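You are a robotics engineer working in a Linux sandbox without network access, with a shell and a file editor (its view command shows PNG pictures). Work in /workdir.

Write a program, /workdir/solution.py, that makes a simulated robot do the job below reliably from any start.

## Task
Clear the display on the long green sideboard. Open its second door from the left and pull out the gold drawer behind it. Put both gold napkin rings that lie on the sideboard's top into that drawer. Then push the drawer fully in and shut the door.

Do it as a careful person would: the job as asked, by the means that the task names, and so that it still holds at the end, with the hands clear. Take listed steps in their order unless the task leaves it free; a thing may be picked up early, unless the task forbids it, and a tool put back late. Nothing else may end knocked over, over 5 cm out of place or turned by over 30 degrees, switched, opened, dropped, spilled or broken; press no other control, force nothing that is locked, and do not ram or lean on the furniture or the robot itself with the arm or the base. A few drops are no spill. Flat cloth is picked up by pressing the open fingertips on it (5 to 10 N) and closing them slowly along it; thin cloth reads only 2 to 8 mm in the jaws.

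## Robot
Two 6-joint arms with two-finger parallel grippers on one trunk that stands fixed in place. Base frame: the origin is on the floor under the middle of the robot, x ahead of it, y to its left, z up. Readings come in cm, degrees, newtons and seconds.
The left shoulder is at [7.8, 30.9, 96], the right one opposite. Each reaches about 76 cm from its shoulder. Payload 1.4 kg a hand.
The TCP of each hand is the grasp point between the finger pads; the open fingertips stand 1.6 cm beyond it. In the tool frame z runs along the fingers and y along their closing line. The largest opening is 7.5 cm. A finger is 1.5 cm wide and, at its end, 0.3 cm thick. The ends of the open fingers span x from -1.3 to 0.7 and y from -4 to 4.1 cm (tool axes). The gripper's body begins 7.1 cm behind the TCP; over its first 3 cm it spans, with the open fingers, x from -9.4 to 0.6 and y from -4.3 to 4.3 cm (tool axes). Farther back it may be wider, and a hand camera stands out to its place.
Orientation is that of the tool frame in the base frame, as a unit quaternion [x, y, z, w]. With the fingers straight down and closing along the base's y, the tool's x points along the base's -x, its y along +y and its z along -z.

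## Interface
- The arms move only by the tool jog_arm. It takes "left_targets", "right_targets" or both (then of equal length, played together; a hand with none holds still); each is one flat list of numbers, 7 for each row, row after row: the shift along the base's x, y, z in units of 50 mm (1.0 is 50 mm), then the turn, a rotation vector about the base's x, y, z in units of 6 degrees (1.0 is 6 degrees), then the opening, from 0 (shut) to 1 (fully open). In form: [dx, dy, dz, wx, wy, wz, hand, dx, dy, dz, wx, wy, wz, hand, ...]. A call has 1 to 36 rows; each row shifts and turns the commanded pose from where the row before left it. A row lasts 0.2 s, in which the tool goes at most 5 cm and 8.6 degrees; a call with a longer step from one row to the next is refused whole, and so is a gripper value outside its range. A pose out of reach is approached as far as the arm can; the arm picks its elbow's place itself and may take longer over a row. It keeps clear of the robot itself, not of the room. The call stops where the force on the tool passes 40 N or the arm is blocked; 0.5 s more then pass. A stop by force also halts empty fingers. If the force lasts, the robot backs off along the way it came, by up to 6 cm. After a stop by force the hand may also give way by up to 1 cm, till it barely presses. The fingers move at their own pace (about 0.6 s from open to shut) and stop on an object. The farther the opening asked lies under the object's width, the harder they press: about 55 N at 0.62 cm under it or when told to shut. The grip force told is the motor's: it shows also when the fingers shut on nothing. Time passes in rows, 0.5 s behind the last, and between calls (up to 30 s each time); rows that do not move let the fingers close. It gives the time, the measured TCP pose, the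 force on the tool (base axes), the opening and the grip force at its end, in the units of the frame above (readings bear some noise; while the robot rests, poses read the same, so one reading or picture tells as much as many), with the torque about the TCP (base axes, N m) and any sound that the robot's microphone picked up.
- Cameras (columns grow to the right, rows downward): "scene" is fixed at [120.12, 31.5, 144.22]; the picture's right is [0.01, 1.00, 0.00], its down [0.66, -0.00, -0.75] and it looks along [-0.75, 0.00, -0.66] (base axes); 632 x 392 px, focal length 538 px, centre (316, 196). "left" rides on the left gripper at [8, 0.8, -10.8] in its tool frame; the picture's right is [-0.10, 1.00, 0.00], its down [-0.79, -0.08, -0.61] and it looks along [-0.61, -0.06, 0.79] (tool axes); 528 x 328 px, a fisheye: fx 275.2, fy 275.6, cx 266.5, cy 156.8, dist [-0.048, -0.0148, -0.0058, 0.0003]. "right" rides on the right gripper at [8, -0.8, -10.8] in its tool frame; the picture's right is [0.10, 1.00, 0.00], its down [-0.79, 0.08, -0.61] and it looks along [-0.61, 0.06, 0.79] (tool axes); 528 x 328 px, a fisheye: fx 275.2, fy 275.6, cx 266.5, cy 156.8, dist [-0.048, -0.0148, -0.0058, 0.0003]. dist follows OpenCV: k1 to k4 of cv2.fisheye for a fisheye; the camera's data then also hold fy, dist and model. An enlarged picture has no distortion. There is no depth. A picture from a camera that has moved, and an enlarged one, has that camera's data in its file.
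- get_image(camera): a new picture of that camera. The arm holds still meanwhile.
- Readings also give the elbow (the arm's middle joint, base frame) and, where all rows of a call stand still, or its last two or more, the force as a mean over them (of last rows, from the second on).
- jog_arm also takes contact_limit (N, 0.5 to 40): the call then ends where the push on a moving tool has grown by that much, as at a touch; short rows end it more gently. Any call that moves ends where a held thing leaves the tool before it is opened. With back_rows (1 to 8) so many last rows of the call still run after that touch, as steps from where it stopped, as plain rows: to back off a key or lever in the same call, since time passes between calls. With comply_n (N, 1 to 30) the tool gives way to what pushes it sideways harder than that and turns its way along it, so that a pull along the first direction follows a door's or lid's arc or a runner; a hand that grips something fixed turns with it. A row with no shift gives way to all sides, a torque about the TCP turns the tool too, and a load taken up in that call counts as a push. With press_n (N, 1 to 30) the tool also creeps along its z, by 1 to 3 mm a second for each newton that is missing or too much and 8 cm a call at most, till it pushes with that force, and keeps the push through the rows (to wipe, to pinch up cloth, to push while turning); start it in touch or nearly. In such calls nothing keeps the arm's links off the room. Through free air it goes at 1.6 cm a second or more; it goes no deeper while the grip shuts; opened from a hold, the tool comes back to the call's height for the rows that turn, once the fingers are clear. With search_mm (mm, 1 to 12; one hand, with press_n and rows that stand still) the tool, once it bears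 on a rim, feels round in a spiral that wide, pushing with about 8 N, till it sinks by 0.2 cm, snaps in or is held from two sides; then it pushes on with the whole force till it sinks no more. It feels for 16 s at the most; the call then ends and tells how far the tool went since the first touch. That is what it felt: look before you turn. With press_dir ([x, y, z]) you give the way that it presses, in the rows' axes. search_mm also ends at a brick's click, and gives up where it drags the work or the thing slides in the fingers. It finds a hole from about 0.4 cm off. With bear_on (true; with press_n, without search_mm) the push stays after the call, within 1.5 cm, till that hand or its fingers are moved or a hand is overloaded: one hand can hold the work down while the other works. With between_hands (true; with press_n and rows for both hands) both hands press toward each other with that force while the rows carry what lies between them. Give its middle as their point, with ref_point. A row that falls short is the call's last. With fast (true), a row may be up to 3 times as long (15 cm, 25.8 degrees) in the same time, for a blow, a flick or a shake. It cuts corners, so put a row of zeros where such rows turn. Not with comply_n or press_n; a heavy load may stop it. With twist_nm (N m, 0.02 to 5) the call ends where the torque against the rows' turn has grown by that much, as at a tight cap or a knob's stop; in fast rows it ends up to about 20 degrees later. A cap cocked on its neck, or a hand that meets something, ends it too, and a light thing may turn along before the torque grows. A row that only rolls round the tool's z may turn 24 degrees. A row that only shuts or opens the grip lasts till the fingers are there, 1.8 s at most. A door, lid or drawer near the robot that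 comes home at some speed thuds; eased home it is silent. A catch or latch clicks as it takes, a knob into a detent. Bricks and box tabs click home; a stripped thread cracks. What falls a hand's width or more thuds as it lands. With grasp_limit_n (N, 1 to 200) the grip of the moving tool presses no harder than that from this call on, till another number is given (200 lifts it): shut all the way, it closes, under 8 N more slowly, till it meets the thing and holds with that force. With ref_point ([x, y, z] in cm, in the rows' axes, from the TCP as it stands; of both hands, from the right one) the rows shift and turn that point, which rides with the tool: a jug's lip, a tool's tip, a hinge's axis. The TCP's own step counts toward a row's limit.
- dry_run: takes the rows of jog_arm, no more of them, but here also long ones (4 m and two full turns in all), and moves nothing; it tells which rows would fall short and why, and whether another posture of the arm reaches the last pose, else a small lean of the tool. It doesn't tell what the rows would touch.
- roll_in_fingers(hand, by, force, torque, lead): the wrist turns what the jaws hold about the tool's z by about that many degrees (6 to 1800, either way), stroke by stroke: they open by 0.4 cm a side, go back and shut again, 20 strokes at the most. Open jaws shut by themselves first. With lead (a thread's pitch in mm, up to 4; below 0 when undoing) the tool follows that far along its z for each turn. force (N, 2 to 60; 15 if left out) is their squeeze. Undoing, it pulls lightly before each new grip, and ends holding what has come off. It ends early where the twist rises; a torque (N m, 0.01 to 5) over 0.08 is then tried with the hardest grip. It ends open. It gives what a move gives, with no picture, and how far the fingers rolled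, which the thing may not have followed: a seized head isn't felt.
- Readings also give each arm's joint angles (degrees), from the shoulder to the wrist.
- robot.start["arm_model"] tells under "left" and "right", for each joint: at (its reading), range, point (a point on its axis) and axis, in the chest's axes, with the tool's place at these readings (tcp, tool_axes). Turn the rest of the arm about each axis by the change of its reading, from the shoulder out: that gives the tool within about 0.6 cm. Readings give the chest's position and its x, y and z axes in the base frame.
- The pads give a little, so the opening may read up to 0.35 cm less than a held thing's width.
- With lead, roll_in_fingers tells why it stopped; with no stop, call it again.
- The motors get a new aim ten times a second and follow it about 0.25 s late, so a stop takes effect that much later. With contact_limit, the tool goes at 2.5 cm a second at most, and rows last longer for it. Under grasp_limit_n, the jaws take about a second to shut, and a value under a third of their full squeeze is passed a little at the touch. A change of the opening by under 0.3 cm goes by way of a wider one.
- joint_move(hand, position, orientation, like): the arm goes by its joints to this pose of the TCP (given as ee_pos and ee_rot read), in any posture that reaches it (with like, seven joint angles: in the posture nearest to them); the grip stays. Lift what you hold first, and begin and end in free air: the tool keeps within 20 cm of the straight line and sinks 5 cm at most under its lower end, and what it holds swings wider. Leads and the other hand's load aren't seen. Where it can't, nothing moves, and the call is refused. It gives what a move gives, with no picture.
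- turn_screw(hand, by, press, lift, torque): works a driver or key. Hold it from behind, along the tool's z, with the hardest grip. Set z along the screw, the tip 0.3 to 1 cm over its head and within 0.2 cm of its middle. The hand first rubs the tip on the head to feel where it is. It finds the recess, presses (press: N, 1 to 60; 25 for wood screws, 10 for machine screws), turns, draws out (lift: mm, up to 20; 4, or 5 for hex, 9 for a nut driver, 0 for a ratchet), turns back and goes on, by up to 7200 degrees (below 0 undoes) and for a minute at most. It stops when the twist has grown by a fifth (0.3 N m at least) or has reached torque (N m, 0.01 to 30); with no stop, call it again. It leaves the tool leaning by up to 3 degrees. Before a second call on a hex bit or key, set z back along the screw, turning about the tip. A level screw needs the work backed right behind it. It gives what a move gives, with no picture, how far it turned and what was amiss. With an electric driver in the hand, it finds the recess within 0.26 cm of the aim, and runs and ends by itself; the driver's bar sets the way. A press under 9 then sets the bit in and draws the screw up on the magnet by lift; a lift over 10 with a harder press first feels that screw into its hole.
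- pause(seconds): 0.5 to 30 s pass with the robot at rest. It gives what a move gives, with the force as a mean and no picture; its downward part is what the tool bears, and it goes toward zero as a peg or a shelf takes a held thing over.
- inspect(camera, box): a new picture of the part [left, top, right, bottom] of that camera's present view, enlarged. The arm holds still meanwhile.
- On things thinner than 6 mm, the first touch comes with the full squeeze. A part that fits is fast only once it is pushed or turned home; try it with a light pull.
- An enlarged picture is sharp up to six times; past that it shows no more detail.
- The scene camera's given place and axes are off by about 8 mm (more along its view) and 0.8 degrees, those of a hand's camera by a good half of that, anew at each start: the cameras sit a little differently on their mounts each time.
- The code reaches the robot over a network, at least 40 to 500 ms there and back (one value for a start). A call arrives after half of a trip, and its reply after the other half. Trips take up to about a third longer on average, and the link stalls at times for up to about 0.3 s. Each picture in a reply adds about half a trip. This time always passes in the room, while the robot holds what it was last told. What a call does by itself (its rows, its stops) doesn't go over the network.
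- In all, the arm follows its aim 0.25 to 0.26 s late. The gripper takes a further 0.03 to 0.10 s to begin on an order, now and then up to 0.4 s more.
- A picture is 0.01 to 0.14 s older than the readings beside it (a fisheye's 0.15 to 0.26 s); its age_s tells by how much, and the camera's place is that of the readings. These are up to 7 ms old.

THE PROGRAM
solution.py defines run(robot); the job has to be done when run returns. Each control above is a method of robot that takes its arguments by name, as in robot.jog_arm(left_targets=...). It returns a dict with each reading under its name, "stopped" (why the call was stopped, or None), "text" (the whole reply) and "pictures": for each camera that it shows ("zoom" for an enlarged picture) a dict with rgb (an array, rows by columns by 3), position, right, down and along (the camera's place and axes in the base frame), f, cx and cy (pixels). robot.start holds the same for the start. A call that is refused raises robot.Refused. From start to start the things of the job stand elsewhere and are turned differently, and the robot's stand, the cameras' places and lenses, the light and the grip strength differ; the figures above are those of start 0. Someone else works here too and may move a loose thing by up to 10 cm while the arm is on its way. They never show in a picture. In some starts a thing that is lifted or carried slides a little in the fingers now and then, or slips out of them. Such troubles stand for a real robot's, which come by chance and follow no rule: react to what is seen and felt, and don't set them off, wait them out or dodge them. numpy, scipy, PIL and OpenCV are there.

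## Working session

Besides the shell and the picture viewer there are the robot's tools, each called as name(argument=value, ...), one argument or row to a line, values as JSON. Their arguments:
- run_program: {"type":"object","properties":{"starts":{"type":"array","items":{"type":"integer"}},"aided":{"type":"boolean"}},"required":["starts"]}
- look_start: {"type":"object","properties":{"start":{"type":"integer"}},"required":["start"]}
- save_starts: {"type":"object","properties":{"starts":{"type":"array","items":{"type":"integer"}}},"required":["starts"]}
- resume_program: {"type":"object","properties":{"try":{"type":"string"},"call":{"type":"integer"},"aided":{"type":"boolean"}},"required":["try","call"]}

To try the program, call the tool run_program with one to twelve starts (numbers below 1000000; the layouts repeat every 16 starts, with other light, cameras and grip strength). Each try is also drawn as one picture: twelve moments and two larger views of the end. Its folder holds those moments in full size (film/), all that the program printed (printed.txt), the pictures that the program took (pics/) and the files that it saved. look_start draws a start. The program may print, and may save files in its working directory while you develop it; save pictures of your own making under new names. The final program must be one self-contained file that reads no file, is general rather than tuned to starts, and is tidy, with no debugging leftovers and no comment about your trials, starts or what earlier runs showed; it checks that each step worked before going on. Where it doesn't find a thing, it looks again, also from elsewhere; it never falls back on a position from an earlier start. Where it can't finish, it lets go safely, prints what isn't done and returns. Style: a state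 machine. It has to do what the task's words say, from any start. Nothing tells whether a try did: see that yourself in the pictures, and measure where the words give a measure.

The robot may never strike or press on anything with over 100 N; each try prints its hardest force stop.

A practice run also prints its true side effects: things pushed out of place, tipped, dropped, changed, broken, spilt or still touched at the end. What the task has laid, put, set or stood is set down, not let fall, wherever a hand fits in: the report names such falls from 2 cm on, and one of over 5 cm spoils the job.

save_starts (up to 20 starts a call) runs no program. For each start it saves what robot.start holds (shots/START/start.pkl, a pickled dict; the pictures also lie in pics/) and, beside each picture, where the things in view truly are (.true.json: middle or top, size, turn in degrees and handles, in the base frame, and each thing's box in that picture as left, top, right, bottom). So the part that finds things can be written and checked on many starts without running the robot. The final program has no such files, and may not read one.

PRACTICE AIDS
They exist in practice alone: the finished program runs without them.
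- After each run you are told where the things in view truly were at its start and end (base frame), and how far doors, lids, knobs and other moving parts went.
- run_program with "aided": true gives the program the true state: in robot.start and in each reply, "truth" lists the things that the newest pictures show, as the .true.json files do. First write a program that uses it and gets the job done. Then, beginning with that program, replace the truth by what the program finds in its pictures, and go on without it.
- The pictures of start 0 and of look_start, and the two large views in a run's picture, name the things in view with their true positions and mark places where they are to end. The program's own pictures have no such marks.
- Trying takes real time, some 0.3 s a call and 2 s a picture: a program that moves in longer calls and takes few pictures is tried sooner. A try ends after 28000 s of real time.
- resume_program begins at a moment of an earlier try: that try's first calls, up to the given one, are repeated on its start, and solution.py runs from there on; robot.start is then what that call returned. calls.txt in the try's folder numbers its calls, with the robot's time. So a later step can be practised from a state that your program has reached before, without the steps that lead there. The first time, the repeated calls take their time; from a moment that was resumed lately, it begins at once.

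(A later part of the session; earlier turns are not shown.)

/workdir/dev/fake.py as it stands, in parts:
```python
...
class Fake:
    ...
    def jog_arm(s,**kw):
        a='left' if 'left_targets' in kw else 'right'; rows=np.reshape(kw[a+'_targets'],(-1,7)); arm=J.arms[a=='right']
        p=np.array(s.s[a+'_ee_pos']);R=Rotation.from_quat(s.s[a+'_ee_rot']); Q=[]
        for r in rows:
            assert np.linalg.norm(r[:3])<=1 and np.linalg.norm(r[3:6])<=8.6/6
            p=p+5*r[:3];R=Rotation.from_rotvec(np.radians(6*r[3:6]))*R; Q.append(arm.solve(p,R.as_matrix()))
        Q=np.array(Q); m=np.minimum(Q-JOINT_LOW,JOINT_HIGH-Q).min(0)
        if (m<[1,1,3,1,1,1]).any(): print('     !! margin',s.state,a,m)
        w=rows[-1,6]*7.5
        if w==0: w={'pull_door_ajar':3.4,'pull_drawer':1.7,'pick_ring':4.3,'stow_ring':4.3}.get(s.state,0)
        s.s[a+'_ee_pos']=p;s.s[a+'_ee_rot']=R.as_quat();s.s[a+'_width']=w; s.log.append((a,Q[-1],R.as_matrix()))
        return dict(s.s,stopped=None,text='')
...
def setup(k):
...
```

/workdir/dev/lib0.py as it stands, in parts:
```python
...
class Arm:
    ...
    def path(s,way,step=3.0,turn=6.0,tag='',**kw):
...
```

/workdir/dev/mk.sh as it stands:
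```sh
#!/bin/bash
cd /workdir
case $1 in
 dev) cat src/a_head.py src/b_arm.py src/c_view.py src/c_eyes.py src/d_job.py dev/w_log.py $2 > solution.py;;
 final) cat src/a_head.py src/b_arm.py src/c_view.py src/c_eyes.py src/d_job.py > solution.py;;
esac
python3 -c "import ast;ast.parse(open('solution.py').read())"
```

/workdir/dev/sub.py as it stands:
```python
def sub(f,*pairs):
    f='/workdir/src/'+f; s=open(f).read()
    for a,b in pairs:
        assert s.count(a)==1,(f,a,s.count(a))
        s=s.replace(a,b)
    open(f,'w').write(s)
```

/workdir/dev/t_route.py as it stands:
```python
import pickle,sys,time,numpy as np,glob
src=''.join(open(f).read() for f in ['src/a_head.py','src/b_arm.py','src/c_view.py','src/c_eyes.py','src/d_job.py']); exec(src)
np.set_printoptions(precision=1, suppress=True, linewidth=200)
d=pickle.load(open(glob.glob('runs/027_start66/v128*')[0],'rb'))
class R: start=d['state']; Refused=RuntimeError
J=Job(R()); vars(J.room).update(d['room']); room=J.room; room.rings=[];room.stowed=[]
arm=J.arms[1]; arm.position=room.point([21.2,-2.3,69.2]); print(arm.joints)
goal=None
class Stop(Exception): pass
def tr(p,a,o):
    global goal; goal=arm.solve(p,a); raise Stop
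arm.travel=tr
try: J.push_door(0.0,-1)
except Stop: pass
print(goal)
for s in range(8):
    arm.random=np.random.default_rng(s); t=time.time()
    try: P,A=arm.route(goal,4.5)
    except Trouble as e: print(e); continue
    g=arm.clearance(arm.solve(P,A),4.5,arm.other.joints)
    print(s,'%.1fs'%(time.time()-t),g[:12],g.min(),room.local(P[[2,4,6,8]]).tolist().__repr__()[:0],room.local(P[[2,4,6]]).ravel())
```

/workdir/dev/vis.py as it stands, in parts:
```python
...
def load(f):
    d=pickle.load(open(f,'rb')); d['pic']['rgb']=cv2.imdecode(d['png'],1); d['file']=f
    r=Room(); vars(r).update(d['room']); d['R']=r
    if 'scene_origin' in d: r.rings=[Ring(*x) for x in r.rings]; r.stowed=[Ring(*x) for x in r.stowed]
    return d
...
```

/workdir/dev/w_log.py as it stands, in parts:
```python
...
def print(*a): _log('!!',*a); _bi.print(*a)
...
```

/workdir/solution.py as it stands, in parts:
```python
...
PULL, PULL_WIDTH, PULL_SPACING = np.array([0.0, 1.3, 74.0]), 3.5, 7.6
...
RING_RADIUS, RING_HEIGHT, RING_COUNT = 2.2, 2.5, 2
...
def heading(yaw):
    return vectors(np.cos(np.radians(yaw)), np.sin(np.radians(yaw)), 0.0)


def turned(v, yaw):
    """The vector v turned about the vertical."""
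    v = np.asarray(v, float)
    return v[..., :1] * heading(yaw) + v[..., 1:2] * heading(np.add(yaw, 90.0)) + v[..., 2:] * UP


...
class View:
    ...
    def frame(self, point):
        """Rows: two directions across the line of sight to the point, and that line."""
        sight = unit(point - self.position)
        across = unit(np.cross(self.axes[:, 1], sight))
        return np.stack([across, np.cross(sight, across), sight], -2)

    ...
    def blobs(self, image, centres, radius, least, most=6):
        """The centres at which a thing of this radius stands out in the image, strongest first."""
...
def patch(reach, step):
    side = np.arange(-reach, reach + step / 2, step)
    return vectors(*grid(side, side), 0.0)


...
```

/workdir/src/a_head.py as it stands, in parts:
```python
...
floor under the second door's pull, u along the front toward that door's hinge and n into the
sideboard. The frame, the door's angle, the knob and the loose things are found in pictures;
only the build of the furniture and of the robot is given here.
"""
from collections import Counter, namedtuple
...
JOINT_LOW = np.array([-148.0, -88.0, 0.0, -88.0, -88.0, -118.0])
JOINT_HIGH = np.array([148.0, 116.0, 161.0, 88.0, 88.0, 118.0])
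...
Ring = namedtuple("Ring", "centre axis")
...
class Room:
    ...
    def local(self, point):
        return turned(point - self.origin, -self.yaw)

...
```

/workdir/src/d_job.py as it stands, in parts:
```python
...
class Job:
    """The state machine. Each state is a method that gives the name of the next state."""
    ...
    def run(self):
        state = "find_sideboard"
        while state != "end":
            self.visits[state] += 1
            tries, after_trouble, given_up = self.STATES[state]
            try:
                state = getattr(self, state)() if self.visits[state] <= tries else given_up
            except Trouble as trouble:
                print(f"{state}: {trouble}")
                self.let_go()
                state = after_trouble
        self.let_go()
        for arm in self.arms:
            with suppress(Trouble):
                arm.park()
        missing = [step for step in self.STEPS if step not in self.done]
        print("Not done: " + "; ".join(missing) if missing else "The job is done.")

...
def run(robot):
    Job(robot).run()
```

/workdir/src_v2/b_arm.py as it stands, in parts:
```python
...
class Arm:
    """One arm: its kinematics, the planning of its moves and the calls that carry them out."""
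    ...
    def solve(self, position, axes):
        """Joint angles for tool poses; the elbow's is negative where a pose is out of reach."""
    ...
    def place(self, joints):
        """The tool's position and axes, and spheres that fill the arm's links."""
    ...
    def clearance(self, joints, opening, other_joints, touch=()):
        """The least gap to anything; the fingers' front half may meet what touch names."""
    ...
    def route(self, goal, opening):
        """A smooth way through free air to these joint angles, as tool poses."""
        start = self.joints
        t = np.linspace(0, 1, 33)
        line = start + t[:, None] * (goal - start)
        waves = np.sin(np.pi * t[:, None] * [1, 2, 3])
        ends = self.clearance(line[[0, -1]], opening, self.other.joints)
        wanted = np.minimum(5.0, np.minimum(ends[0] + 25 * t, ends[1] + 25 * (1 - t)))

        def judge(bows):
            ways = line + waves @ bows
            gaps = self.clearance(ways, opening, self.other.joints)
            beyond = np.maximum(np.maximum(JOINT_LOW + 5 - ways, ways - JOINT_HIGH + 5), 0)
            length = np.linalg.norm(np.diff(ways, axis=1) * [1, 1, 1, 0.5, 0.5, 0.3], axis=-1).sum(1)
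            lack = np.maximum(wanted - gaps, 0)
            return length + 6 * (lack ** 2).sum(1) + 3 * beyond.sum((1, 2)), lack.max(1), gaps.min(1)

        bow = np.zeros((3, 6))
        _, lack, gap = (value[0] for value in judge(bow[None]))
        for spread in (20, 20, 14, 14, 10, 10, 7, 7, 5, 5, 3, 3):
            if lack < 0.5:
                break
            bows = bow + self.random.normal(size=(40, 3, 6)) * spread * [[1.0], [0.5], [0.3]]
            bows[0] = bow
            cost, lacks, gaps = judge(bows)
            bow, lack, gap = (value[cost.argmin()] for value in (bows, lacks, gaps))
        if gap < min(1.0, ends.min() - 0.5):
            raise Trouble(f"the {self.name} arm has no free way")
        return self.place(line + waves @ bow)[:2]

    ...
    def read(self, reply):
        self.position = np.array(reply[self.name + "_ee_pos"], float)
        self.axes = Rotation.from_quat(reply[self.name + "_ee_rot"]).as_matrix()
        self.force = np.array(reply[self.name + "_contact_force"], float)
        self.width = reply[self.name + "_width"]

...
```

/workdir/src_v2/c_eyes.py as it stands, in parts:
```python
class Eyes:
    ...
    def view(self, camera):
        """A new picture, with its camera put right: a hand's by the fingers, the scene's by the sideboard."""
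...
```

```bash
cd /workdir && cat >> dev/t_route.py <<'EOF'
print('many')
for s in range(8,120):
    arm.random=np.random.default_rng(s); t=time.time()
    try: P,A=arm.route(goal,4.5)
    except Trouble as e: print(s,e); continue
    Q=arm.solve(P,A); tt=np.linspace(0,32,257); Qf=np.stack([np.interp(tt,np.arange(33),q) for q in Q.T],-1)
    g=arm.clearance(Q,4.5,arm.other.joints); gf=arm.clearance(Qf,4.5,arm.other.joints)
    if gf.min()<3.5: print(s,'%.1fs'%(time.time()-t),g[:8],g.min(),gf.min(),room.local(P[[1,2,3,4,6]]).ravel())
EOF
python3 dev/t_route.py | sed -n '/many/,$p'
```

```text
many
8 0.1s [ 4.1  4.6  6.6  9.7 11.8 15.8 16.6 15.8] 4.1192183 -0.07968742 [ 21.    3.5  81.5  20.3   6.5  94.5  19.4   6.7 106.9  18.2   4.8 117.9  15.7  -1.5 133.8]
15 0.1s [ 4.1  7.3 10.8 12.4 17.1 18.  18.6 18.9] 4.1192183 0.3828724 [ 22.6   3.4  84.4  23.7   5.1 100.1  24.5   3.2 114.6  24.8  -1.2 126.8  25.1 -11.5 142.7]
28 0.1s [ 4.1  4.6  6.2 11.8 14.5 15.6 16.5 17.3] 4.1192183 -0.06237839 [ 25.7   3.2  81.5  30.3   5.4  94.4  34.3   4.5 107.   37.6   1.2 118.1  41.9  -8.4 134.7]
33 0.1s [ 4.1  6.1 12.2 15.9 17.3 18.1 18.7 18.9] 4.1192183 0.9676468 [ 29.    1.9  83.   36.6   1.8  97.1  42.9  -1.9 110.2  47.3  -7.7 121.3  51.5 -20.4 136.5]
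40 0.2s [ 4.1  5.9  9.4 14.8 16.2 17.2 17.9 18.4] 4.1192183 0.8094894 [ 33.    1.8  82.7  44.5   0.5  96.9  53.8  -5.2 110.7  59.5 -13.5 123.   61.4 -30.8 140.9]
41 0.3s [ 4.1  5.5  8.8 10.9 13.7 17.2 17.9 18.3] 4.1192183 0.4620453 [ 22.8   3.5  82.5  24.4   5.8  96.4  25.8   5.1 109.5  26.7   2.1 120.8  27.8  -5.9 136. ]
45 0.1s [ 4.1  6.5  7.2  7.6 13.  16.5 17.2 17.7] 4.1192183 -0.52480775 [ 22.9   5.4  83.5  24.6   8.8  99.2  25.9   8.3 114.2  26.8   5.  126.8  28.   -3.2 142.2]
47 0.1s [ 4.1  6.1  9.5 10.8 13.8 17.  17.6 17.9] 4.1192183 0.12796324 [ 23.    4.   83.4  24.8   6.3  98.1  25.8   5.2 111.6  26.1   2.  122.5  25.   -4.7 134.8]
56 0.2s [ 4.1  7.3  8.5  9.6 15.4 17.3 17.8 18.2] 4.1192183 -0.19836122 [ 20.6   4.7  84.3  19.7   7.5 100.2  18.8   6.5 115.   18.1   3.  127.2  17.1  -4.6 141.7]
58 0.2s [ 4.1  5.   9.7 15.4 16.7 17.6 18.2 18.5] 4.1192183 0.287735 [ 29.4   2.3  81.8  37.5   2.9  94.8  44.7  -0.  106.9  50.2  -5.3 117.   56.7 -17.3 129.6]
70 0.1s [ 4.1  4.8  9.5 12.4 15.3 18.1 18.7 19.1] 4.1192183 0.58496 [ 23.6   2.5  81.6  26.    4.3  94.5  28.    3.5 106.4  29.4   0.8 116.6  30.4  -6.4 129.7]
72 0.1s [ 4.1  4.7  8.3  8.6 11.5 17.  17.7 18.3] 4.1192183 -0.08610231 [ 20.2   4.1  82.   19.4   7.2  95.9  18.8   6.9 109.7  18.6   3.9 122.   19.1  -6.2 139.7]
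73 0.2s [ 4.1  5.2  8.2 13.9 15.4 16.3 17.  17.5] 4.1192183 0.31100845 [ 28.9   2.5  81.9  36.4   3.3  94.9  42.7   0.7 107.   47.2  -3.8 117.   51.9 -13.5 129.4]
75 0.1s [ 4.1  6.2 10.2 12.2 13.6 14.4 16.3 18. ] 4.1192183 0.31076545 [ 18.5   3.7  83.4  15.8   5.9  98.2  13.5   4.7 112.   11.9   1.3 123.5  11.1  -6.5 138.2]
76 0.2s [ 4.1  6.8  9.2 11.5 16.  17.  17.7 18.2] 4.1192183 0.21253127 [ 23.2   3.8  83.7  25.4   5.9  98.9  27.4   4.4 113.   29.4   0.4 125.   33.3  -9.6 140.6]
85 0.2s [ 4.1  7.1 12.1 14.8 16.1 17.2 17.9 18.4] 4.1192183 -0.06910938 [ 29.7   4.7  84.8  38.3   5.8 102.1  44.7   1.7 119.   47.8  -5.8 133.5  45.7 -22.3 153. ]
94 0.1s [ 4.1  6.6 10.3 16.8 18.1 18.9 19.2 19.3] 4.1192183 0.2945587 [ 23.2   4.9  88.6  24.9   5.3 108.9  25.9   0.1 127.   26.4  -8.6 141.2  26.1 -26.4 156.8]
98 0.2s [ 4.1  5.5 10.  15.4 16.7 17.6 18.2 18.5] 4.1192183 0.85400456 [ 27.9   1.7  82.2  34.4   2.   95.1  39.9  -0.7 106.6  44.2  -5.1 115.7  49.7 -13.8 126. ]
102 0.2s [ 4.1  4.8  8.2 11.5 13.9 17.6 18.4 18.9] 4.1192183 0.45630366 [ 22.6   2.6  81.7  24.1   4.6  94.5  25.5   4.1 106.7  26.9   1.5 117.5  29.6  -6.3 133.1]
```

```bash
cd /workdir && cat dev/sub.py && cat > dev/t_routes.py <<'EOF'
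# collect all route problems from the fake runs (once), then judge the present planner on them
import pickle,sys,os,time,copy,numpy as np
sys.argv=sys.argv[:1]+sys.argv[1:]
exec(open('dev/fake.py').read().split("if __name__")[0])
if not os.path.exists('dev/routes.pkl'):
    P=[]; r0=Arm.route
    def r1(s,goal,opening):
        d=dict(vars(s.room)); d['rings']=[tuple(r) for r in s.room.rings]; d['stowed']=[tuple(r) for r in s.room.stowed]
        P.append(copy.deepcopy((K,s.robot.state,s.name,d,s.position,s.axes,s.other.position,s.other.axes,goal,opening))); return r0(s,goal,opening)
    Arm.route=r1
    for K in range(16):
        st=setup(K); J=Job(Fake(st)); J.run()
    pickle.dump(P,open('dev/routes.pkl','wb')); Arm.route=r0
P=pickle.load(open('dev/routes.pkl','rb')); st=setup(0); J=Job(Fake(st)); out=[]
for K,state,name,d,p,a,op,oa,goal,opening in P:
    vars(J.room).update(d); J.room.rings=[Ring(*r) for r in d['rings']]; J.room.stowed=[Ring(*r) for r in d['stowed']]
    arm=J.arms[name=='right']; arm.position,arm.axes,arm.other.position,arm.other.axes=p,a,op,oa
    for seed in range(int(os.environ.get('R',1))):
        arm.random=np.random.default_rng(seed+K); t=time.time()
        try: X,A=arm.route(goal,opening)
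        except Trouble as e: print(K,state,e); continue
        t=time.time()-t; n=len(X); Q=arm.solve(X,A); tt=np.linspace(0,n-1,8*(n-1)+1); Qf=np.stack([np.interp(tt,np.arange(n),q) for q in Q.T],-1)
        g=arm.clearance(Qf,opening,arm.other.joints); L=np.linalg.norm(np.diff(X,axis=0),axis=1).sum()
        m=np.minimum(Q-JOINT_LOW,JOINT_HIGH-Q).min()
        out.append((g.min()-min(g[0],g[-1],5),g.min(),L,t,X[:,2].max(),m))
        if out[-1][0]<-1.0 or m<0: print(K,state,name,'ends %.1f %.1f min %.1f len %.0f margin %.0f'%(g[0],g[-1],g.min(),L,m))
o=np.array(out); print(len(o),'dip<-1:',(o[:,0]<-1).sum(),'mean len %.1f max %.0f'%(o[:,2].mean(),o[:,2].max()),'cpu %.1f'%o[:,3].sum(),'top z %.0f'%o[:,4].max(),'n z>120',(o[:,4]>120).sum())
EOF
R=2 python3 dev/t_routes.py | grep -v "job is done" | tail -40
```

```text
def sub(f,*pairs):
    f='/workdir/src/'+f; s=open(f).read()
    for a,b in pairs:
        assert s.count(a)==1,(f,a,s.count(a))
        s=s.replace(a,b)
    open(f,'w').write(s)
     !! margin check_door_shut left [136.2  60.3  27.1 -10.9  58.5  93.6]
626 dip<-1: 0 mean len 48.4 max 228 cpu 57.3 top z 153 n z>120 9
```

```bash
cd /workdir && cp -r src src_v3 && python3 - <<'EOF'
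exec(open('dev/sub.py').read())
sub('b_arm.py',
('''        t = np.linspace(0, 1, 33)
        line =''','''        t = (1 - np.cos(np.linspace(0, np.pi, 41))) / 2
        line ='''),
('''            gaps = self.clearance(ways, opening, self.other.joints)
            beyond = np.maximum(np.maximum(JOINT_LOW + 5 - ways, ways - JOINT_HIGH + 5), 0)
''','''            gaps = self.clearance(ways, opening, self.other.joints)
            strides = np.linalg.norm(np.diff(self.place(ways)[0], axis=1), axis=-1)
            between = (gaps[:, 1:] + gaps[:, :-1] - strides) / 2       # the least that lies between two poses
            gaps[:, 1:] = np.minimum(gaps[:, 1:], between + 1.5)
            beyond = np.maximum(np.maximum(JOINT_LOW + 5 - ways, ways - JOINT_HIGH + 5), 0)
'''),
('''        for spread in (20, 20, 14, 14, 10, 10, 7, 7, 5, 5, 3, 3):
            if lack < 0.5:
                break
            bows = bow + self.random.normal(size=(40, 3, 6)) * spread * [[1.0], [0.5], [0.3]]
            bows[0] = bow
''','''        for spread in np.geomspace(28, 5, 12) if lack > 0.5 else ():
            shrink, scatter = self.random.random((2, 40, 1, 1))
            bows = bow * (1 - 0.4 * shrink) + self.random.normal(size=(40, 3, 6)) * spread * scatter * [[1.0], [0.5], [0.3]]
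            bows[0] = bow
'''))
EOF
R=2 python3 dev/t_routes.py | grep -v "job is done" | tail -40;  sed -i 's/tt=np.linspace(0,32,257); Qf=np.stack(\[np.interp(tt,np.arange(33),q)/n=len(Q); tt=np.linspace(0,n-1,8*n); Qf=np.stack([np.interp(tt,np.arange(n),q)/; s/range(8,120)/range(8,50)/' dev/t_route.py; python3 dev/t_route.py | cut -c1-200
```

```text
626 dip<-1: 0 mean len 32.5 max 110 cpu 233.2 top z 103 n z>120 0
[ 40.8  78.3  83.  -75.6   2.5  -0.9]
[-12.9  38.6  84.3  28.3   0.2  -0.9]
0 0.9s [4.1 4.2 4.3 4.5 4.7 5.1 5.5 5.9 6.4 6.7 6.9 7. ] 4.1192183  [21.4 -2.4 69.  21.8 -2.7 68.6 22.6 -3.2 68. ]
1 0.9s [4.1 4.1 4.2 4.3 4.4 4.6 4.9 5.1 5.4 5.7 5.9 6. ] 4.1192183  [21.5 -2.4 69.2 22.2 -2.6 69.1 23.4 -3.1 68.9]
2 0.8s [4.1 4.2 4.3 4.4 4.7 5.1 5.5 5.9 6.4 6.8 7.1 7.2] 4.1192183  [21.5 -2.4 69.1 22.5 -2.8 68.7 24.1 -3.4 68.1]
3 0.8s [4.1 4.2 4.3 4.6 5.  5.5 6.  6.4 7.  7.7 8.4 8.7] 4.1192183  [21.4 -2.4 69.  22.1 -2.8 68.2 23.2 -3.4 67.1]
4 0.8s [4.1 4.2 4.3 4.5 4.8 5.2 5.7 6.3 6.9 7.4 7.7 7.8] 4.1192183  [21.6 -2.4 69.1 22.7 -2.9 68.6 24.5 -3.7 68.1]
5 1.2s [4.1 4.1 4.2 4.4 4.6 4.9 5.3 5.7 6.  6.4 6.6 6.7] 4.1192183  [21.5 -2.4 69.1 22.4 -2.7 68.8 23.8 -3.2 68.3]
6 0.9s [4.1 4.2 4.3 4.6 5.  5.5 6.1 6.9 7.5 8.2 8.8 9.2] 4.1192183  [21.5 -2.5 69.  22.4 -2.9 68.4 23.8 -3.8 67.6]
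7 0.8s [4.1 4.1 4.2 4.4 4.6 4.8 5.2 5.6 6.  6.5 6.9 7.1] 4.1192183  [21.7 -2.4 69.1 23.  -2.8 69.  25.2 -3.4 68.8]
many
```

```bash
cd /workdir && sed "s/print('     !! margin',s.state,a,m)/print('     !! margin',s.state,a,m,[f.name for f in __import__('traceback').extract_stack()][-7:-1],Q[0],Q[-1])/" dev/fake.py > /tmp/fk.py && time python3 /tmp/fk.py 0 1 2 3 4 5 6 7 8 9 10 11 12 13 14 15
```

```text
start 0 The job is done.
start 1 The job is done.
start 2 The job is done.
start 3 The job is done.
start 4 The job is done.
start 5 The job is done.
start 6 The job is done.
start 7 The job is done.
start 8 The job is done.
start 9 The job is done.
start 10 The job is done.
start 11 The job is done.
start 12 The job is done.
start 13 The job is done.
start 14 The job is done.
start 15 The job is done.
real	3m37.613s
user	2m59.773s
sys	0m37.978s
```

```bash
cd /workdir && python3 - <<'EOF'
exec(open('dev/sub.py').read())
sub('a_head.py',
('''sideboard. The frame, the door's angle, the knob and the loose things are found in pictures;
only the build of the furniture and of the robot is given here.
''','''sideboard. The frame, the door's angle, the knob and the loose things are found in pictures.
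Given here are the build of the robot and of the sideboard, and the zones on its top that are
kept clear for the lamp, the vase and the bowl.
'''))
sub('b_arm.py',
('''            bows = bow * (1 - 0.4 * shrink) + self.random.normal(size=(40, 3, 6)) * spread * scatter * [[1.0], [0.5], [0.3]]
''','''            changes = self.random.normal(size=(40, 3, 6)) * spread * scatter * [[1.0], [0.5], [0.3]]
            bows = bow * (1 - 0.4 * shrink) + changes
'''))
sub('d_job.py',
('''            except Trouble as trouble:
                print(f"{state}: {trouble}")''','''            except (Trouble, ValueError, cv2.error) as trouble:        # the last two: a picture that can't be read
                print(f"{state}: {trouble}")'''))
EOF
dev/mk.sh final && awk 'length>120{print FILENAME": "FNR": "length": "$0}' solution.py; python3 - <<'EOF'
import ast,re,collections
s=open('/workdir/solution.py').read(); t=ast.parse(s)
names=collections.Counter(re.findall(r'[A-Za-z_]\w*',s))
defs=set()
for n in ast.walk(t):
    if isinstance(n,(ast.FunctionDef,ast.ClassDef)): defs.add(n.name)
    if isinstance(n,ast.Name) and isinstance(n.ctx,ast.Store): defs.add(n.id)
    if isinstance(n,ast.Attribute) and isinstance(n.ctx,ast.Store): defs.add(n.attr)
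print('once:',[d for d in defs if names[d]<2])
for f in ast.walk(t):
    if isinstance(f,ast.FunctionDef):
        st={n.id for n in ast.walk(f) if isinstance(n,ast.Name) and isinstance(n.ctx,ast.Store)}|{a.arg for a in f.args.args}
        ld={n.id for n in ast.walk(f) if isinstance(n,ast.Name) and isinstance(n.ctx,ast.Load)}
        if st-ld-{'_','self'}: print(f.name,st-ld-{'_','self'})
EOF
grep -n "#" solution.py | grep -v "# ---" | cut -c1-170; wc -l solution.py
```

```text
solution.py: 813: 122:                 origin, yaw = seen + turned([-PULL_SPACING, 0, 0], yaw) + turned([PULL_SPACING, 0, 0], seen_yaw), seen_yaw
solution.py: 906: 121:         seeds = view.blobs(view.gold, ring.centre + patch(3.5, 0.35) @ view.frame(ring.centre), RING_RADIUS, 0.1, most=2)
once: []
plan_push {'cost'}
19:# The sideboard, in its own frame.
28:# The arms. Joints: heading, shoulder, elbow (0 is straight), wrist pitch, wrist bend, roll.
36:# In the tool frame: the hand's camera, a line of sight past the fingers, and a finger's outline as
37:# that camera sees it (y from the pad outward).
119:        self.rings, self.stowed = [], []             # still to be picked up; set down in the drawer
120:        self.ornaments, self.coasters = [], []       # all of them in the base frame
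246:    # kinematics
312:    # planning
352:            between = (gaps[:, 1:] + gaps[:, :-1] - strides) / 2       # the least that lies between two poses
372:    # moving
703:        self.mounts = {arm.name: (0.0, np.zeros(3)) for arm in arms}    # how sure; the camera's offset
705:    # taking pictures
764:    # the furniture
852:    # loose things
945:    # state: (how often it may be entered, what follows trouble in it, what follows when it is given up)
971:        self.held, self.tried = None, []             # the ring in the tool's frame; where rings were reached for
972:        self.knob_look = None                        # the arm and the pose that first saw the knob
982:            except (Trouble, ValueError, cv2.error) as trouble:        # the last two: a picture that can't be read
1024:    # the door
1192:    # the drawer
1322:    # the rings
1505 solution.py
```

```bash
cd /workdir && python3 - <<'EOF'
exec(open('dev/sub.py').read())
sub('c_eyes.py',
('''                origin, yaw = seen + turned([-PULL_SPACING, 0, 0], yaw) + turned([PULL_SPACING, 0, 0], seen_yaw), seen_yaw
''','''                origin, yaw = seen + PULL_SPACING * (heading(seen_yaw) - heading(yaw)), seen_yaw
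'''),
('''        seeds = view.blobs(view.gold, ring.centre + patch(3.5, 0.35) @ view.frame(ring.centre), RING_RADIUS, 0.1, most=2)
''','''        places = ring.centre + patch(3.5, 0.35) @ view.frame(ring.centre)
        seeds = view.blobs(view.gold, places, RING_RADIUS, 0.1, most=2)
'''))
sub('d_job.py',
('''except (Trouble, ValueError, cv2.error) as trouble:        # the last two: a picture that can't be read''',
'''except (Trouble, ValueError, cv2.error) as trouble:    # the last two: an unreadable picture'''))
EOF
dev/mk.sh final && awk 'length>120' solution.py | wc -l && md5sum solution.py && cp solution.py dev/final_1.py
```

```text
0
062c9f7eddd78b7496687bbbf0b4f2b8  solution.py
```

run_program(
  starts=[112,113,114,115,116,117,118,119,120,121,122,123],
)

```text
start 112: the program ran to its end; ended at 277 s after 139 calls; force stops 0; side effects: none; picture: runs/028_start112/film.png
truly, at the start (base frame, cm): second sideboard door middle [57.3, 61.7, 48.4], turned to 0.0 degrees (shut 0.0, open 100.0); napkin ring middle [34.4, 69.8, 77.2], turned -10.0 degrees; napkin ring middle [27.8, 76.1, 77.2], turned 69.0 degrees; small marble obelisk middle [19.3, 82.0, 80.5], turned 0.0 degrees
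truly, at the end (base frame, cm): second sideboard door middle [57.3, 61.7, 48.4], turned to -0.0 degrees (shut 0.0, open 100.0)
truly, parts that move: second sideboard door turns from 0 (shut) to 100 (open) degrees: 0 at the start, 0 to 81.7 on the way, -0 at the end; first sideboard door turns from 0 (shut) to 108 (open) degrees: 0 at the start, 0 to 0 on the way, 0 at the end; coaster drawer slides from 0 (shut) to 280 (open) mm: 0 at the start, 0 to 183.1 on the way, -0 at the end; napkin drawer slides from 0 (shut) to 280 (open) mm: 0 at the start, 0 to 0 on the way, 0 at the end; left lamp price tag turns from -2 (shut) to 150 (open) degrees: -0 at the start, -0 to -0 on the way, -0 at the end
The job is done.

start 113: the program ran to its end; ended at 299 s after 140 calls; force stops 0; side effects: none; picture: runs/028_start113/film.png
truly, at the start (base frame, cm): second sideboard door middle [62.9, 31.3, 48.4], turned to 0.0 degrees (shut 0.0, open 100.0); napkin ring middle [67.1, 40.8, 77.2], turned -19.0 degrees; napkin ring middle [55.8, 57.9, 77.2], turned -105.0 degrees; small marble obelisk middle [51.9, 71.1, 80.5], turned -45.0 degrees
truly, at the end (base frame, cm): second sideboard door middle [62.9, 31.3, 48.4], turned to -0.0 degrees (shut 0.0, open 100.0)
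truly, parts that move: second sideboard door turns from 0 (shut) to 100 (open) degrees: 0 at the start, 0 to 88.7 on the way, -0 at the end; first sideboard door turns from 0 (shut) to 108 (open) degrees: 0 at the start, 0 to 0 on the way, 0 at the end; coaster drawer slides from 0 (shut) to 280 (open) mm: 0 at the start, 0 to 238.5 on the way, -0 at the end; napkin drawer slides from 0 (shut) to 280 (open) mm: 0 at the start, 0 to 0 on the way, 0 at the end; left lamp price tag turns from -2 (shut) to 150 (open) degrees: -0 at the start, -0 to -0 on the way, -0 at the end
The job is done.

start 114: the program ran to its end; ended at 321 s after 148 calls; force stops 0; side effects: none; picture: runs/028_start114/film.png
truly, at the start (base frame, cm): second sideboard door middle [55.8, 10.2, 48.4], turned to 0.0 degrees (shut 0.0, open 100.0); napkin ring middle [55.2, 29.1, 77.2], turned 59.0 degrees; napkin ring middle [37.4, 38.0, 77.2], turned -140.0 degrees; small marble obelisk middle [51.8, 42.9, 80.5], turned -45.0 degrees; tall glass vase middle [77.3, 27.7, 97.1], turned -45.0 degrees; left lamp price tag middle [43.6, 57.1, 111.6], turned to -0.0 degrees (shut -2.0, open 150.0); left marble lamp middle [39.6, 61.1, 114.3], turned -45.0 degrees
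truly, at the end (base frame, cm): second sideboard door middle [55.8, 10.2, 48.4], turned to -0.0 degrees (shut 0.0, open 100.0); coaster drawer middle [71.2, 27.5, 64.8], slid to -0.0 (shut 0.0, open 28.0); napkin ring middle [63.4, 25.2, 65.2], turned 30.0 degrees; napkin ring middle [68.8, 22.2, 65.2], turned 164.0 degrees; left marble lamp middle [39.6, 61.1, 114.3], turned -45.0 degrees; left lamp price tag middle [43.6, 57.1, 111.6], turned to -0.0 degrees (shut -2.0, open 150.0); small marble obelisk middle [51.8, 42.9, 80.5], turned -45.0 degrees; marble coaster middle [54.4, 33.2, 64.4], turned -45.0 degrees
truly, parts that move: second sideboard door turns from 0 (shut) to 100 (open) degrees: 0 at the start, 0 to 85.5 on the way, -0 at the end; left lamp price tag turns from -2 (shut) to 150 (open) degrees: -0 at the start, -0 to -0 on the way, -0 at the end; first sideboard door turns from 0 (shut) to 108 (open) degrees: 0 at the start, 0 to 0 on the way, 0 at the end; coaster drawer slides from 0 (shut) to 280 (open) mm: 0 at the start, 0 to 247.4 on the way, -0 at the end; napkin drawer slides from 0 (shut) to 280 (open) mm: 0 at the start, 0 to 0 on the way, 0 at the end; left marble lamp knob turns from 0 (shut) to 90 (open) degrees: 90 at the start, 90 to 90 on the way, 90 at the end
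The job is done.

start 115: the program ran to its end; ended at 341 s after 143 calls; force stops 0; side effects: none; picture: runs/028_start115/film.png
truly, at the start (base frame, cm): second sideboard door middle [55.8, 3.1, 48.4], turned to 0.0 degrees (shut 0.0, open 100.0); napkin ring middle [60.4, 14.4, 77.2], turned -127.0 degrees; napkin ring middle [50.3, 17.2, 77.2], turned -36.0 degrees; small marble obelisk middle [58.8, 36.1, 80.5], turned -45.0 degrees; left lamp price tag middle [43.7, 50.0, 111.6], turned to -0.0 degrees (shut -2.0, open 150.0); left marble lamp middle [39.6, 54.0, 114.3], turned -45.0 degrees
truly, at the end (base frame, cm): second sideboard door middle [55.8, 3.1, 48.4], turned to -0.0 degrees (shut 0.0, open 100.0); coaster drawer middle [71.2, 20.4, 64.8], slid to -0.0 (shut 0.0, open 28.0); napkin ring middle [67.7, 10.9, 65.2], turned -176.0 degrees; napkin ring middle [62.9, 15.4, 65.2], turned -56.0 degrees; left marble lamp middle [39.6, 54.0, 114.3], turned -45.0 degrees; left lamp price tag middle [43.7, 50.0, 111.6], turned to -0.0 degrees (shut -2.0, open 150.0); small marble obelisk middle [58.8, 36.1, 80.5], turned -45.0 degrees; marble coaster middle [54.4, 26.2, 64.4], turned -45.0 degrees
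truly, parts that move: second sideboard door turns from 0 (shut) to 100 (open) degrees: 0 at the start, 0 to 87.7 on the way, -0 at the end; left lamp price tag turns from -2 (shut) to 150 (open) degrees: -0 at the start, -0 to -0 on the way, -0 at the end; first sideboard door turns from 0 (shut) to 108 (open) degrees: 0 at the start, 0 to 0 on the way, 0 at the end; coaster drawer slides from 0 (shut) to 280 (open) mm: 0 at the start, 0 to 233.1 on the way, -0 at the end; napkin drawer slides from 0 (shut) to 280 (open) mm: 0 at the start, 0 to 0 on the way, 0 at the end
The job is done.

start 116: the program ran to its end; ended at 292 s after 136 calls; force stops 0; side effects: none; picture: runs/028_start116/film.png
truly, at the start (base frame, cm): second sideboard door middle [55.8, 3.1, 48.4], turned to 0.0 degrees (shut 0.0, open 100.0); napkin ring middle [63.0, 12.3, 77.2], turned 92.0 degrees; napkin ring middle [41.5, 21.3, 77.2], turned 48.0 degrees; small marble obelisk middle [58.3, 35.7, 80.5], turned -45.0 degrees; left marble lamp middle [39.6, 54.0, 114.3], turned -45.0 degrees; tall glass vase middle [77.3, 20.7, 97.1], turned -45.0 degrees
truly, at the end (base frame, cm): second sideboard door middle [55.8, 3.1, 48.4], turned to -0.0 degrees (shut 0.0, open 100.0); coaster drawer middle [71.2, 20.5, 64.8], slid to -0.0 (shut 0.0, open 28.0); napkin ring middle [68.8, 13.7, 65.2], turned 50.0 degrees; napkin ring middle [63.5, 16.7, 65.2], turned 24.0 degrees; left marble lamp middle [39.6, 54.0, 114.3], turned -45.0 degrees; left lamp price tag middle [43.6, 50.0, 111.6], turned to -0.0 degrees (shut -2.0, open 150.0); small marble obelisk middle [58.3, 35.7, 80.5], turned -45.0 degrees; marble coaster middle [54.4, 26.2, 64.4], turned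 -45.0 degrees
truly, parts that move: second sideboard door turns from 0 (shut) to 100 (open) degrees: 0 at the start, 0 to 88.7 on the way, -0 at the end; left lamp price tag turns from -2 (shut) to 150 (open) degrees: -0 at the start, -0 to -0 on the way, -0 at the end; first sideboard door turns from 0 (shut) to 108 (open) degrees: 0 at the start, 0 to 0 on the way, 0 at the end; coaster drawer slides from 0 (shut) to 280 (open) mm: 0 at the start, 0 to 237.4 on the way, -0 at the end; napkin drawer slides from 0 (shut) to 280 (open) mm: 0 at the start, 0 to 0 on the way, 0 at the end
The job is done.

start 117: the program ran to its end; ended at 273 s after 136 calls; force stops 0; side effects: none; picture: runs/028_start117/film.png
truly, at the start (base frame, cm): second sideboard door middle [62.9, 31.3, 48.4], turned to 0.0 degrees (shut 0.0, open 100.0); napkin ring middle [61.0, 51.6, 77.2], turned -98.0 degrees; napkin ring middle [54.7, 58.9, 77.2], turned 11.0 degrees
truly, at the end (base frame, cm): second sideboard door middle [62.9, 31.3, 48.4], turned to -0.0 degrees (shut 0.0, open 100.0)
truly, parts that move: second sideboard door turns from 0 (shut) to 100 (open) degrees: 0 at the start, 0 to 89.9 on the way, -0 at the end; first sideboard door turns from 0 (shut) to 108 (open) degrees: 0 at the start, 0 to 0 on the way, 0 at the end; napkin drawer slides from 0 (shut) to 280 (open) mm: 0 at the start, 0 to 0 on the way, 0 at the end; coaster drawer slides from 0 (shut) to 280 (open) mm: 0 at the start, 0 to 236.6 on the way, -0 at the end; left lamp price tag turns from -2 (shut) to 150 (open) degrees: -0 at the start, -0 to -0 on the way, -0 at the end; third sideboard door turns from 0 (shut) to 100 (open) degrees: 0 at the start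, 0 to 0 on the way, 0 at the end
The job is done.

start 118: the program ran to its end; ended at 280 s after 142 calls; force stops 0; side effects: none; picture: runs/028_start118/film.png
truly, at the start (base frame, cm): second sideboard door middle [62.9, 17.2, 48.4], turned to 0.0 degrees (shut 0.0, open 100.0); napkin ring middle [55.9, 28.4, 77.2], turned -112.0 degrees; napkin ring middle [52.0, 46.7, 77.2], turned -55.0 degrees; small marble obelisk middle [53.5, 55.4, 80.5], turned -45.0 degrees
truly, at the end (base frame, cm): second sideboard door middle [62.9, 17.2, 48.4], turned to -0.0 degrees (shut 0.0, open 100.0); small marble obelisk middle [53.5, 55.4, 80.5], turned -45.0 degrees; left marble lamp middle [46.7, 68.2, 114.3], turned -45.0 degrees
truly, parts that move: second sideboard door turns from 0 (shut) to 100 (open) degrees: 0 at the start, 0 to 89.8 on the way, -0 at the end; first sideboard door turns from 0 (shut) to 108 (open) degrees: 0 at the start, 0 to 0 on the way, 0 at the end; coaster drawer slides from 0 (shut) to 280 (open) mm: 0 at the start, 0 to 232.8 on the way, -0 at the end; left lamp price tag turns from -2 (shut) to 150 (open) degrees: -0 at the start, -0 to -0 on the way, -0 at the end; napkin drawer slides from 0 (shut) to 280 (open) mm: 0 at the start, 0 to 0 on the way, 0 at the end; third sideboard door turns from 0 (shut) to 100 (open) degrees: 0 at the start, 0 to 0 on the way, 0 at the end
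pull_drawer: the left arm was stopped (fell short)
The job is done.

start 119: the program ran to its end; ended at 284 s after 140 calls; force stops 0; side effects: none; picture: runs/028_start119/film.png
truly, at the start (base frame, cm): second sideboard door middle [62.9, 17.2, 48.4], turned to 0.0 degrees (shut 0.0, open 100.0); napkin ring middle [61.4, 24.6, 77.2], turned -140.0 degrees; napkin ring middle [57.5, 40.5, 77.2], turned 6.0 degrees; left lamp price tag middle [50.7, 64.1, 111.6], turned to -0.0 degrees (shut -2.0, open 150.0); left marble lamp middle [46.6, 68.2, 114.3], turned -45.0 degrees
truly, at the end (base frame, cm): second sideboard door middle [62.9, 17.2, 48.4], turned to -0.0 degrees (shut 0.0, open 100.0); left marble lamp middle [46.6, 68.2, 114.3], turned -45.0 degrees
truly, parts that move: second sideboard door turns from 0 (shut) to 100 (open) degrees: 0 at the start, 0 to 93.9 on the way, -0 at the end; left lamp price tag turns from -2 (shut) to 150 (open) degrees: -0 at the start, -0 to -0 on the way, -0 at the end; first sideboard door turns from 0 (shut) to 108 (open) degrees: 0 at the start, 0 to 0 on the way, 0 at the end; coaster drawer slides from 0 (shut) to 280 (open) mm: 0 at the start, 0 to 233 on the way, -0 at the end; napkin drawer slides from 0 (shut) to 280 (open) mm: 0 at the start, 0 to 0 on the way, 0 at the end
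The job is done.

start 120: the program ran to its end; ended at 285 s after 143 calls; force stops 0; side effects: none; picture: runs/028_start120/film.png
truly, at the start (base frame, cm): second sideboard door middle [62.9, 24.3, 48.4], turned to 0.0 degrees (shut 0.0, open 100.0); napkin ring middle [62.3, 43.5, 77.2], turned -145.0 degrees; napkin ring middle [53.3, 52.5, 77.2], turned 69.0 degrees
truly, at the end (base frame, cm): second sideboard door middle [62.9, 24.3, 48.4], turned to 0.0 degrees (shut 0.0, open 100.0); small marble obelisk middle [55.1, 60.9, 80.5], turned -45.0 degrees
truly, parts that move: second sideboard door turns from 0 (shut) to 100 (open) degrees: 0 at the start, 0 to 88.4 on the way, 0 at the end; first sideboard door turns from 0 (shut) to 108 (open) degrees: 0 at the start, 0 to 0 on the way, 0 at the end; coaster drawer slides from 0 (shut) to 280 (open) mm: 0 at the start, 0 to 235.2 on the way, -0 at the end; napkin drawer slides from 0 (shut) to 280 (open) mm: 0 at the start, 0 to 0 on the way, 0 at the end; left lamp price tag turns from -2 (shut) to 150 (open) degrees: -0 at the start, -0 to -0 on the way, -0 at the end; third sideboard door turns from 0 (shut) to 100 (open) degrees: 0 at the start, 0 to 0 on the way, 0 at the end
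The job is done.

start 121: the program ran to its end; ended at 286 s after 145 calls; force stops 0; side effects: none; picture: runs/028_start121/film.png
truly, at the start (base frame, cm): second sideboard door middle [52.3, 46.7, 48.4], turned to 0.0 degrees (shut 0.0, open 100.0); napkin ring middle [35.1, 61.0, 77.2], turned 141.0 degrees; napkin ring middle [26.6, 64.3, 77.2], turned 42.0 degrees; small marble obelisk middle [17.2, 67.0, 80.5], turned 0.0 degrees; left marble lamp middle [4.8, 71.2, 114.3], turned 0.0 degrees
truly, at the end (base frame, cm): second sideboard door middle [52.3, 46.7, 48.4], turned to -0.0 degrees (shut 0.0, open 100.0); small marble obelisk middle [17.2, 67.0, 80.5], turned 0.0 degrees; left marble lamp middle [4.8, 71.2, 114.3], turned 0.0 degrees
truly, parts that move: second sideboard door turns from 0 (shut) to 100 (open) degrees: 0 at the start, 0 to 87.1 on the way, -0 at the end; first sideboard door turns from 0 (shut) to 108 (open) degrees: 0 at the start, 0 to 0 on the way, 0 at the end; left lamp price tag turns from -2 (shut) to 150 (open) degrees: -0 at the start, -0 to -0 on the way, 0 at the end; coaster drawer slides from 0 (shut) to 280 (open) mm: 0 at the start, 0 to 235.4 on the way, 0.9 at the end; napkin drawer slides from 0 (shut) to 280 (open) mm: 0 at the start, 0 to 0 on the way, 0 at the end
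The job is done.

start 122: the program ran to its end; ended at 290 s after 153 calls; force stops 0; side effects: none; picture: runs/028_start122/film.png
truly, at the start (base frame, cm): second sideboard door middle [66.7, -2.3, 48.4], turned to 0.0 degrees (shut 0.0, open 100.0); napkin ring middle [73.6, 2.0, 77.2], turned 128.0 degrees; napkin ring middle [78.8, 27.2, 77.2], turned -45.0 degrees
truly, at the end (base frame, cm): second sideboard door middle [66.7, -2.3, 48.4], turned to -0.0 degrees (shut 0.0, open 100.0); coaster drawer middle [89.8, -0.9, 64.8], slid to -0.0 (shut 0.0, open 28.0); napkin ring middle [79.8, -0.6, 65.2], turned 148.0 degrees; napkin ring middle [83.0, -8.3, 65.2], turned -106.0 degrees
truly, parts that move: second sideboard door turns from 0 (shut) to 100 (open) degrees: 0 at the start, 0 to 87.9 on the way, -0 at the end; first sideboard door turns from 0 (shut) to 108 (open) degrees: 0 at the start, 0 to 0 on the way, 0 at the end; napkin drawer slides from 0 (shut) to 280 (open) mm: 0 at the start, 0 to 0 on the way, 0 at the end; coaster drawer slides from 0 (shut) to 280 (open) mm: 0 at the start, 0 to 223.2 on the way, -0 at the end; left lamp price tag turns from -2 (shut) to 150 (open) degrees: -0 at the start, -0 to -0 on the way, -0 at the end
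The job is done.

start 123: the program ran to its end; ended at 280 s after 155 calls; force stops 0; side effects: none; picture: runs/028_start123/film.png
truly, at the start (base frame, cm): second sideboard door middle [59.4, 27.8, 48.4], turned to 0.0 degrees (shut 0.0, open 100.0); napkin ring middle [72.3, 27.9, 77.2], turned 138.0 degrees; napkin ring middle [61.0, 41.9, 77.2], turned 31.0 degrees; small marble obelisk middle [62.1, 53.9, 80.5], turned -45.0 degrees; left marble lamp middle [43.1, 78.8, 114.3], turned -45.0 degrees
truly, at the end (base frame, cm): second sideboard door middle [59.4, 27.8, 48.4], turned to -0.0 degrees (shut 0.0, open 100.0)
truly, parts that move: second sideboard door turns from 0 (shut) to 100 (open) degrees: 0 at the start, 0 to 88.7 on the way, -0 at the end; first sideboard door turns from 0 (shut) to 108 (open) degrees: 0 at the start, 0 to 0 on the way, 0 at the end; napkin drawer slides from 0 (shut) to 280 (open) mm: 0 at the start, 0 to 0 on the way, 0 at the end; coaster drawer slides from 0 (shut) to 280 (open) mm: 0 at the start, 0 to 238 on the way, -0 at the end
shut_door: no stop was felt
The job is done.
```

```bash
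cd /workdir && ls runs/028_start123/ runs/028_start123/pics runs/028_start123/film | tr '\n' ' '; tail -30 runs/028_start123/calls.txt | tr '\n' ';'
```

```text
runs/028_start123/: calls.txt film film.png pics printed.txt solution.py  runs/028_start123/film: 00_0s.png 01_8s.png 02_27s.png 03_58s.png 04_77s.png 05_97s.png 06_116s.png 07_140s.png 08_166s.png 09_201s.png 10_249s.png 11_280s.png  runs/028_start123/pics: 000_left.json 000_left.png 000_right.json 000_right.png 000_scene.json 000_scene.png 002_scene.json 002_scene.png 007_scene.json 007_scene.png 010_left.json 010_left.png 014_left.json 014_left.png 017_left.json 017_left.png 030_left.json 030_left.png 045_left.json 045_left.png 049_left.json 049_left.png 053_left.json 053_left.png 058_left.json 058_left.png 065_left.json 065_left.png 073_left.json 073_left.png 078_left.json 078_left.png 081_left.json 081_left.png 084_left.json 084_left.png 089_left.json 089_left.png 101_left.json 101_left.png 103_left.json 103_left.png 107_left.json 107_left.png 111_left.json 111_left.png 124_left.json 124_left.png 126_left.json 126_left.png 129_scene.json 129_scene.png 148_left.json 148_left.png 172_left.json 172_left.png 175_left.json 175_left.png 178_left.json 178_left.png 181_left.json 181_left.png 185_left.json 185_left.png 126 216.6 s jog_arm;127 222.8 s jog_arm;128 229.4 s jog_arm;129 233.4 s jog_arm;130 237.3 s jog_arm;131 240.8 s jog_arm;132 248.6 s jog_arm;133 251.4 s jog_arm;134 253.6 s jog_arm;135 255.4 s jog_arm;136 257.1 s jog_arm;137 258.9 s jog_arm;138 260.7 s jog_arm;139 262.7 s jog_arm;140 266.3 s jog_arm;141 267.4 s pause;142 267.4 s get_image;143 268.7 s jog_arm;144 269.8 s pause;145 269.9 s get_image;146 271.1 s jog_arm;147 272.2 s pause;148 272.3 s get_image;149 274.1 s jog_arm;150 275.2 s pause;151 275.3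 s get_image;152 276.9 s jog_arm;153 278.0 s pause;154 278.1 s get_image;155 279.6 s jog_arm;
```

View /workdir/runs/028_start123/film.png

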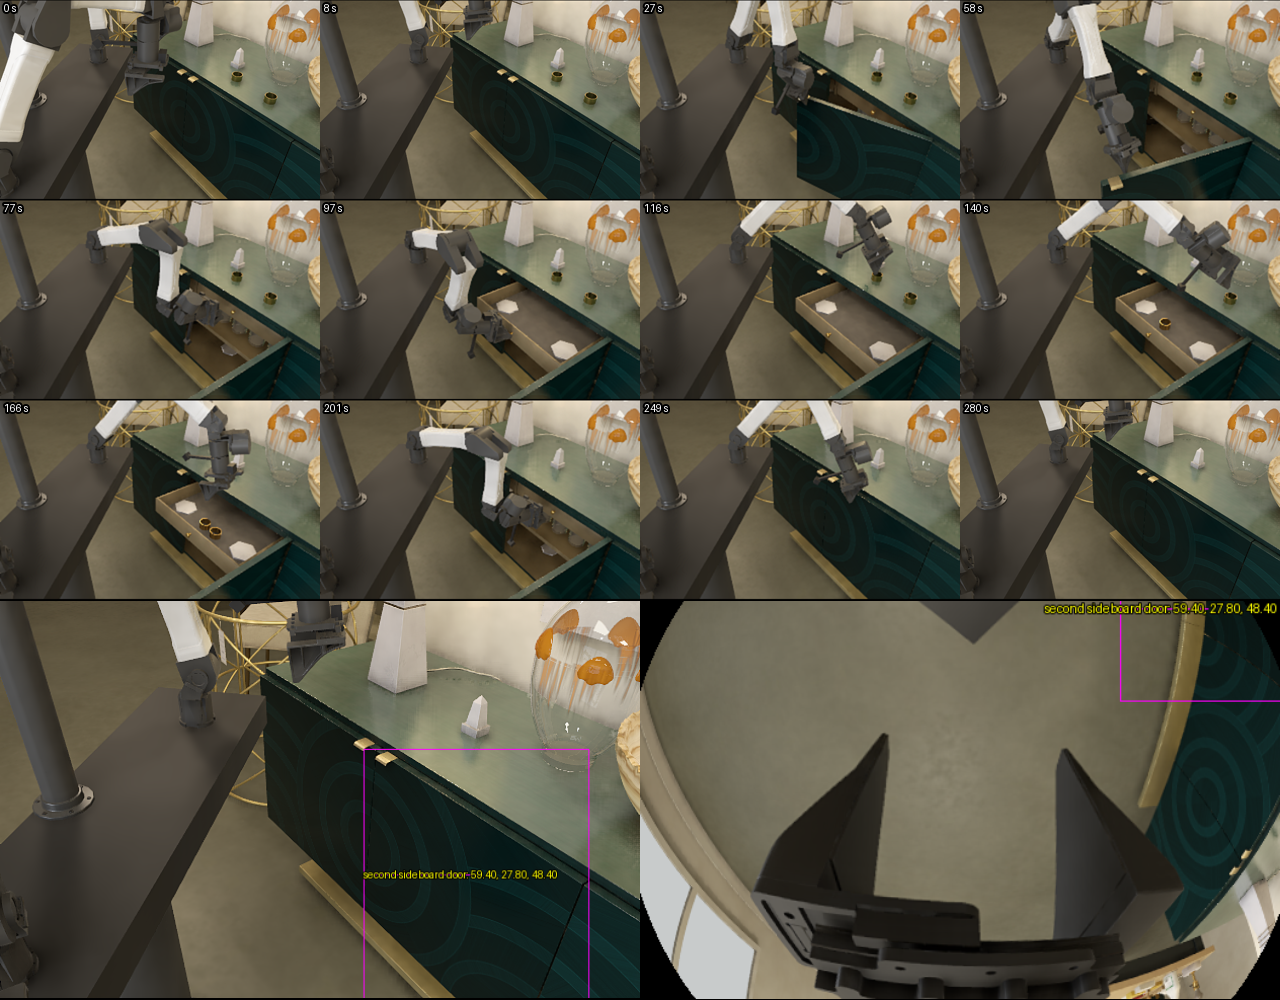

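```bash
cd /workdir && cat > dev/last.py <<'EOF'
# montage: each run's last hand picture of the open drawer, beside the film's last moment
import sys,glob,json,cv2,numpy as np
tiles=[]
for r in sys.argv[1:]:
    L=[(f,json.load(open(f))) for f in sorted(glob.glob(r+'/pics/*.json')) if 'true' not in f and 'scene' not in f]
    k=max(i for i,(f,j) in enumerate(L) if j['position'][2]<72)
    while L[k][1]['position'][2]<72: k-=1
    a=cv2.resize(cv2.imread(L[k][0][:-5]+'.png'),(264,164),interpolation=cv2.INTER_AREA)
    b=cv2.resize(cv2.imread(sorted(glob.glob(r+'/film/*.png'))[-1]),(264,164),interpolation=cv2.INTER_AREA)
    t=np.hstack([a,b]); cv2.putText(t,r.split('start')[1],(3,14),0,0.5,(0,255,255),1); tiles.append(t)
while len(tiles)%3: tiles.append(0*tiles[0])
cv2.imwrite('v/a.png',np.vstack([np.hstack(tiles[i:i+3]) for i in range(0,len(tiles),3)]))
EOF
python3 dev/last.py runs/028_*
```

```text
(no output)
```

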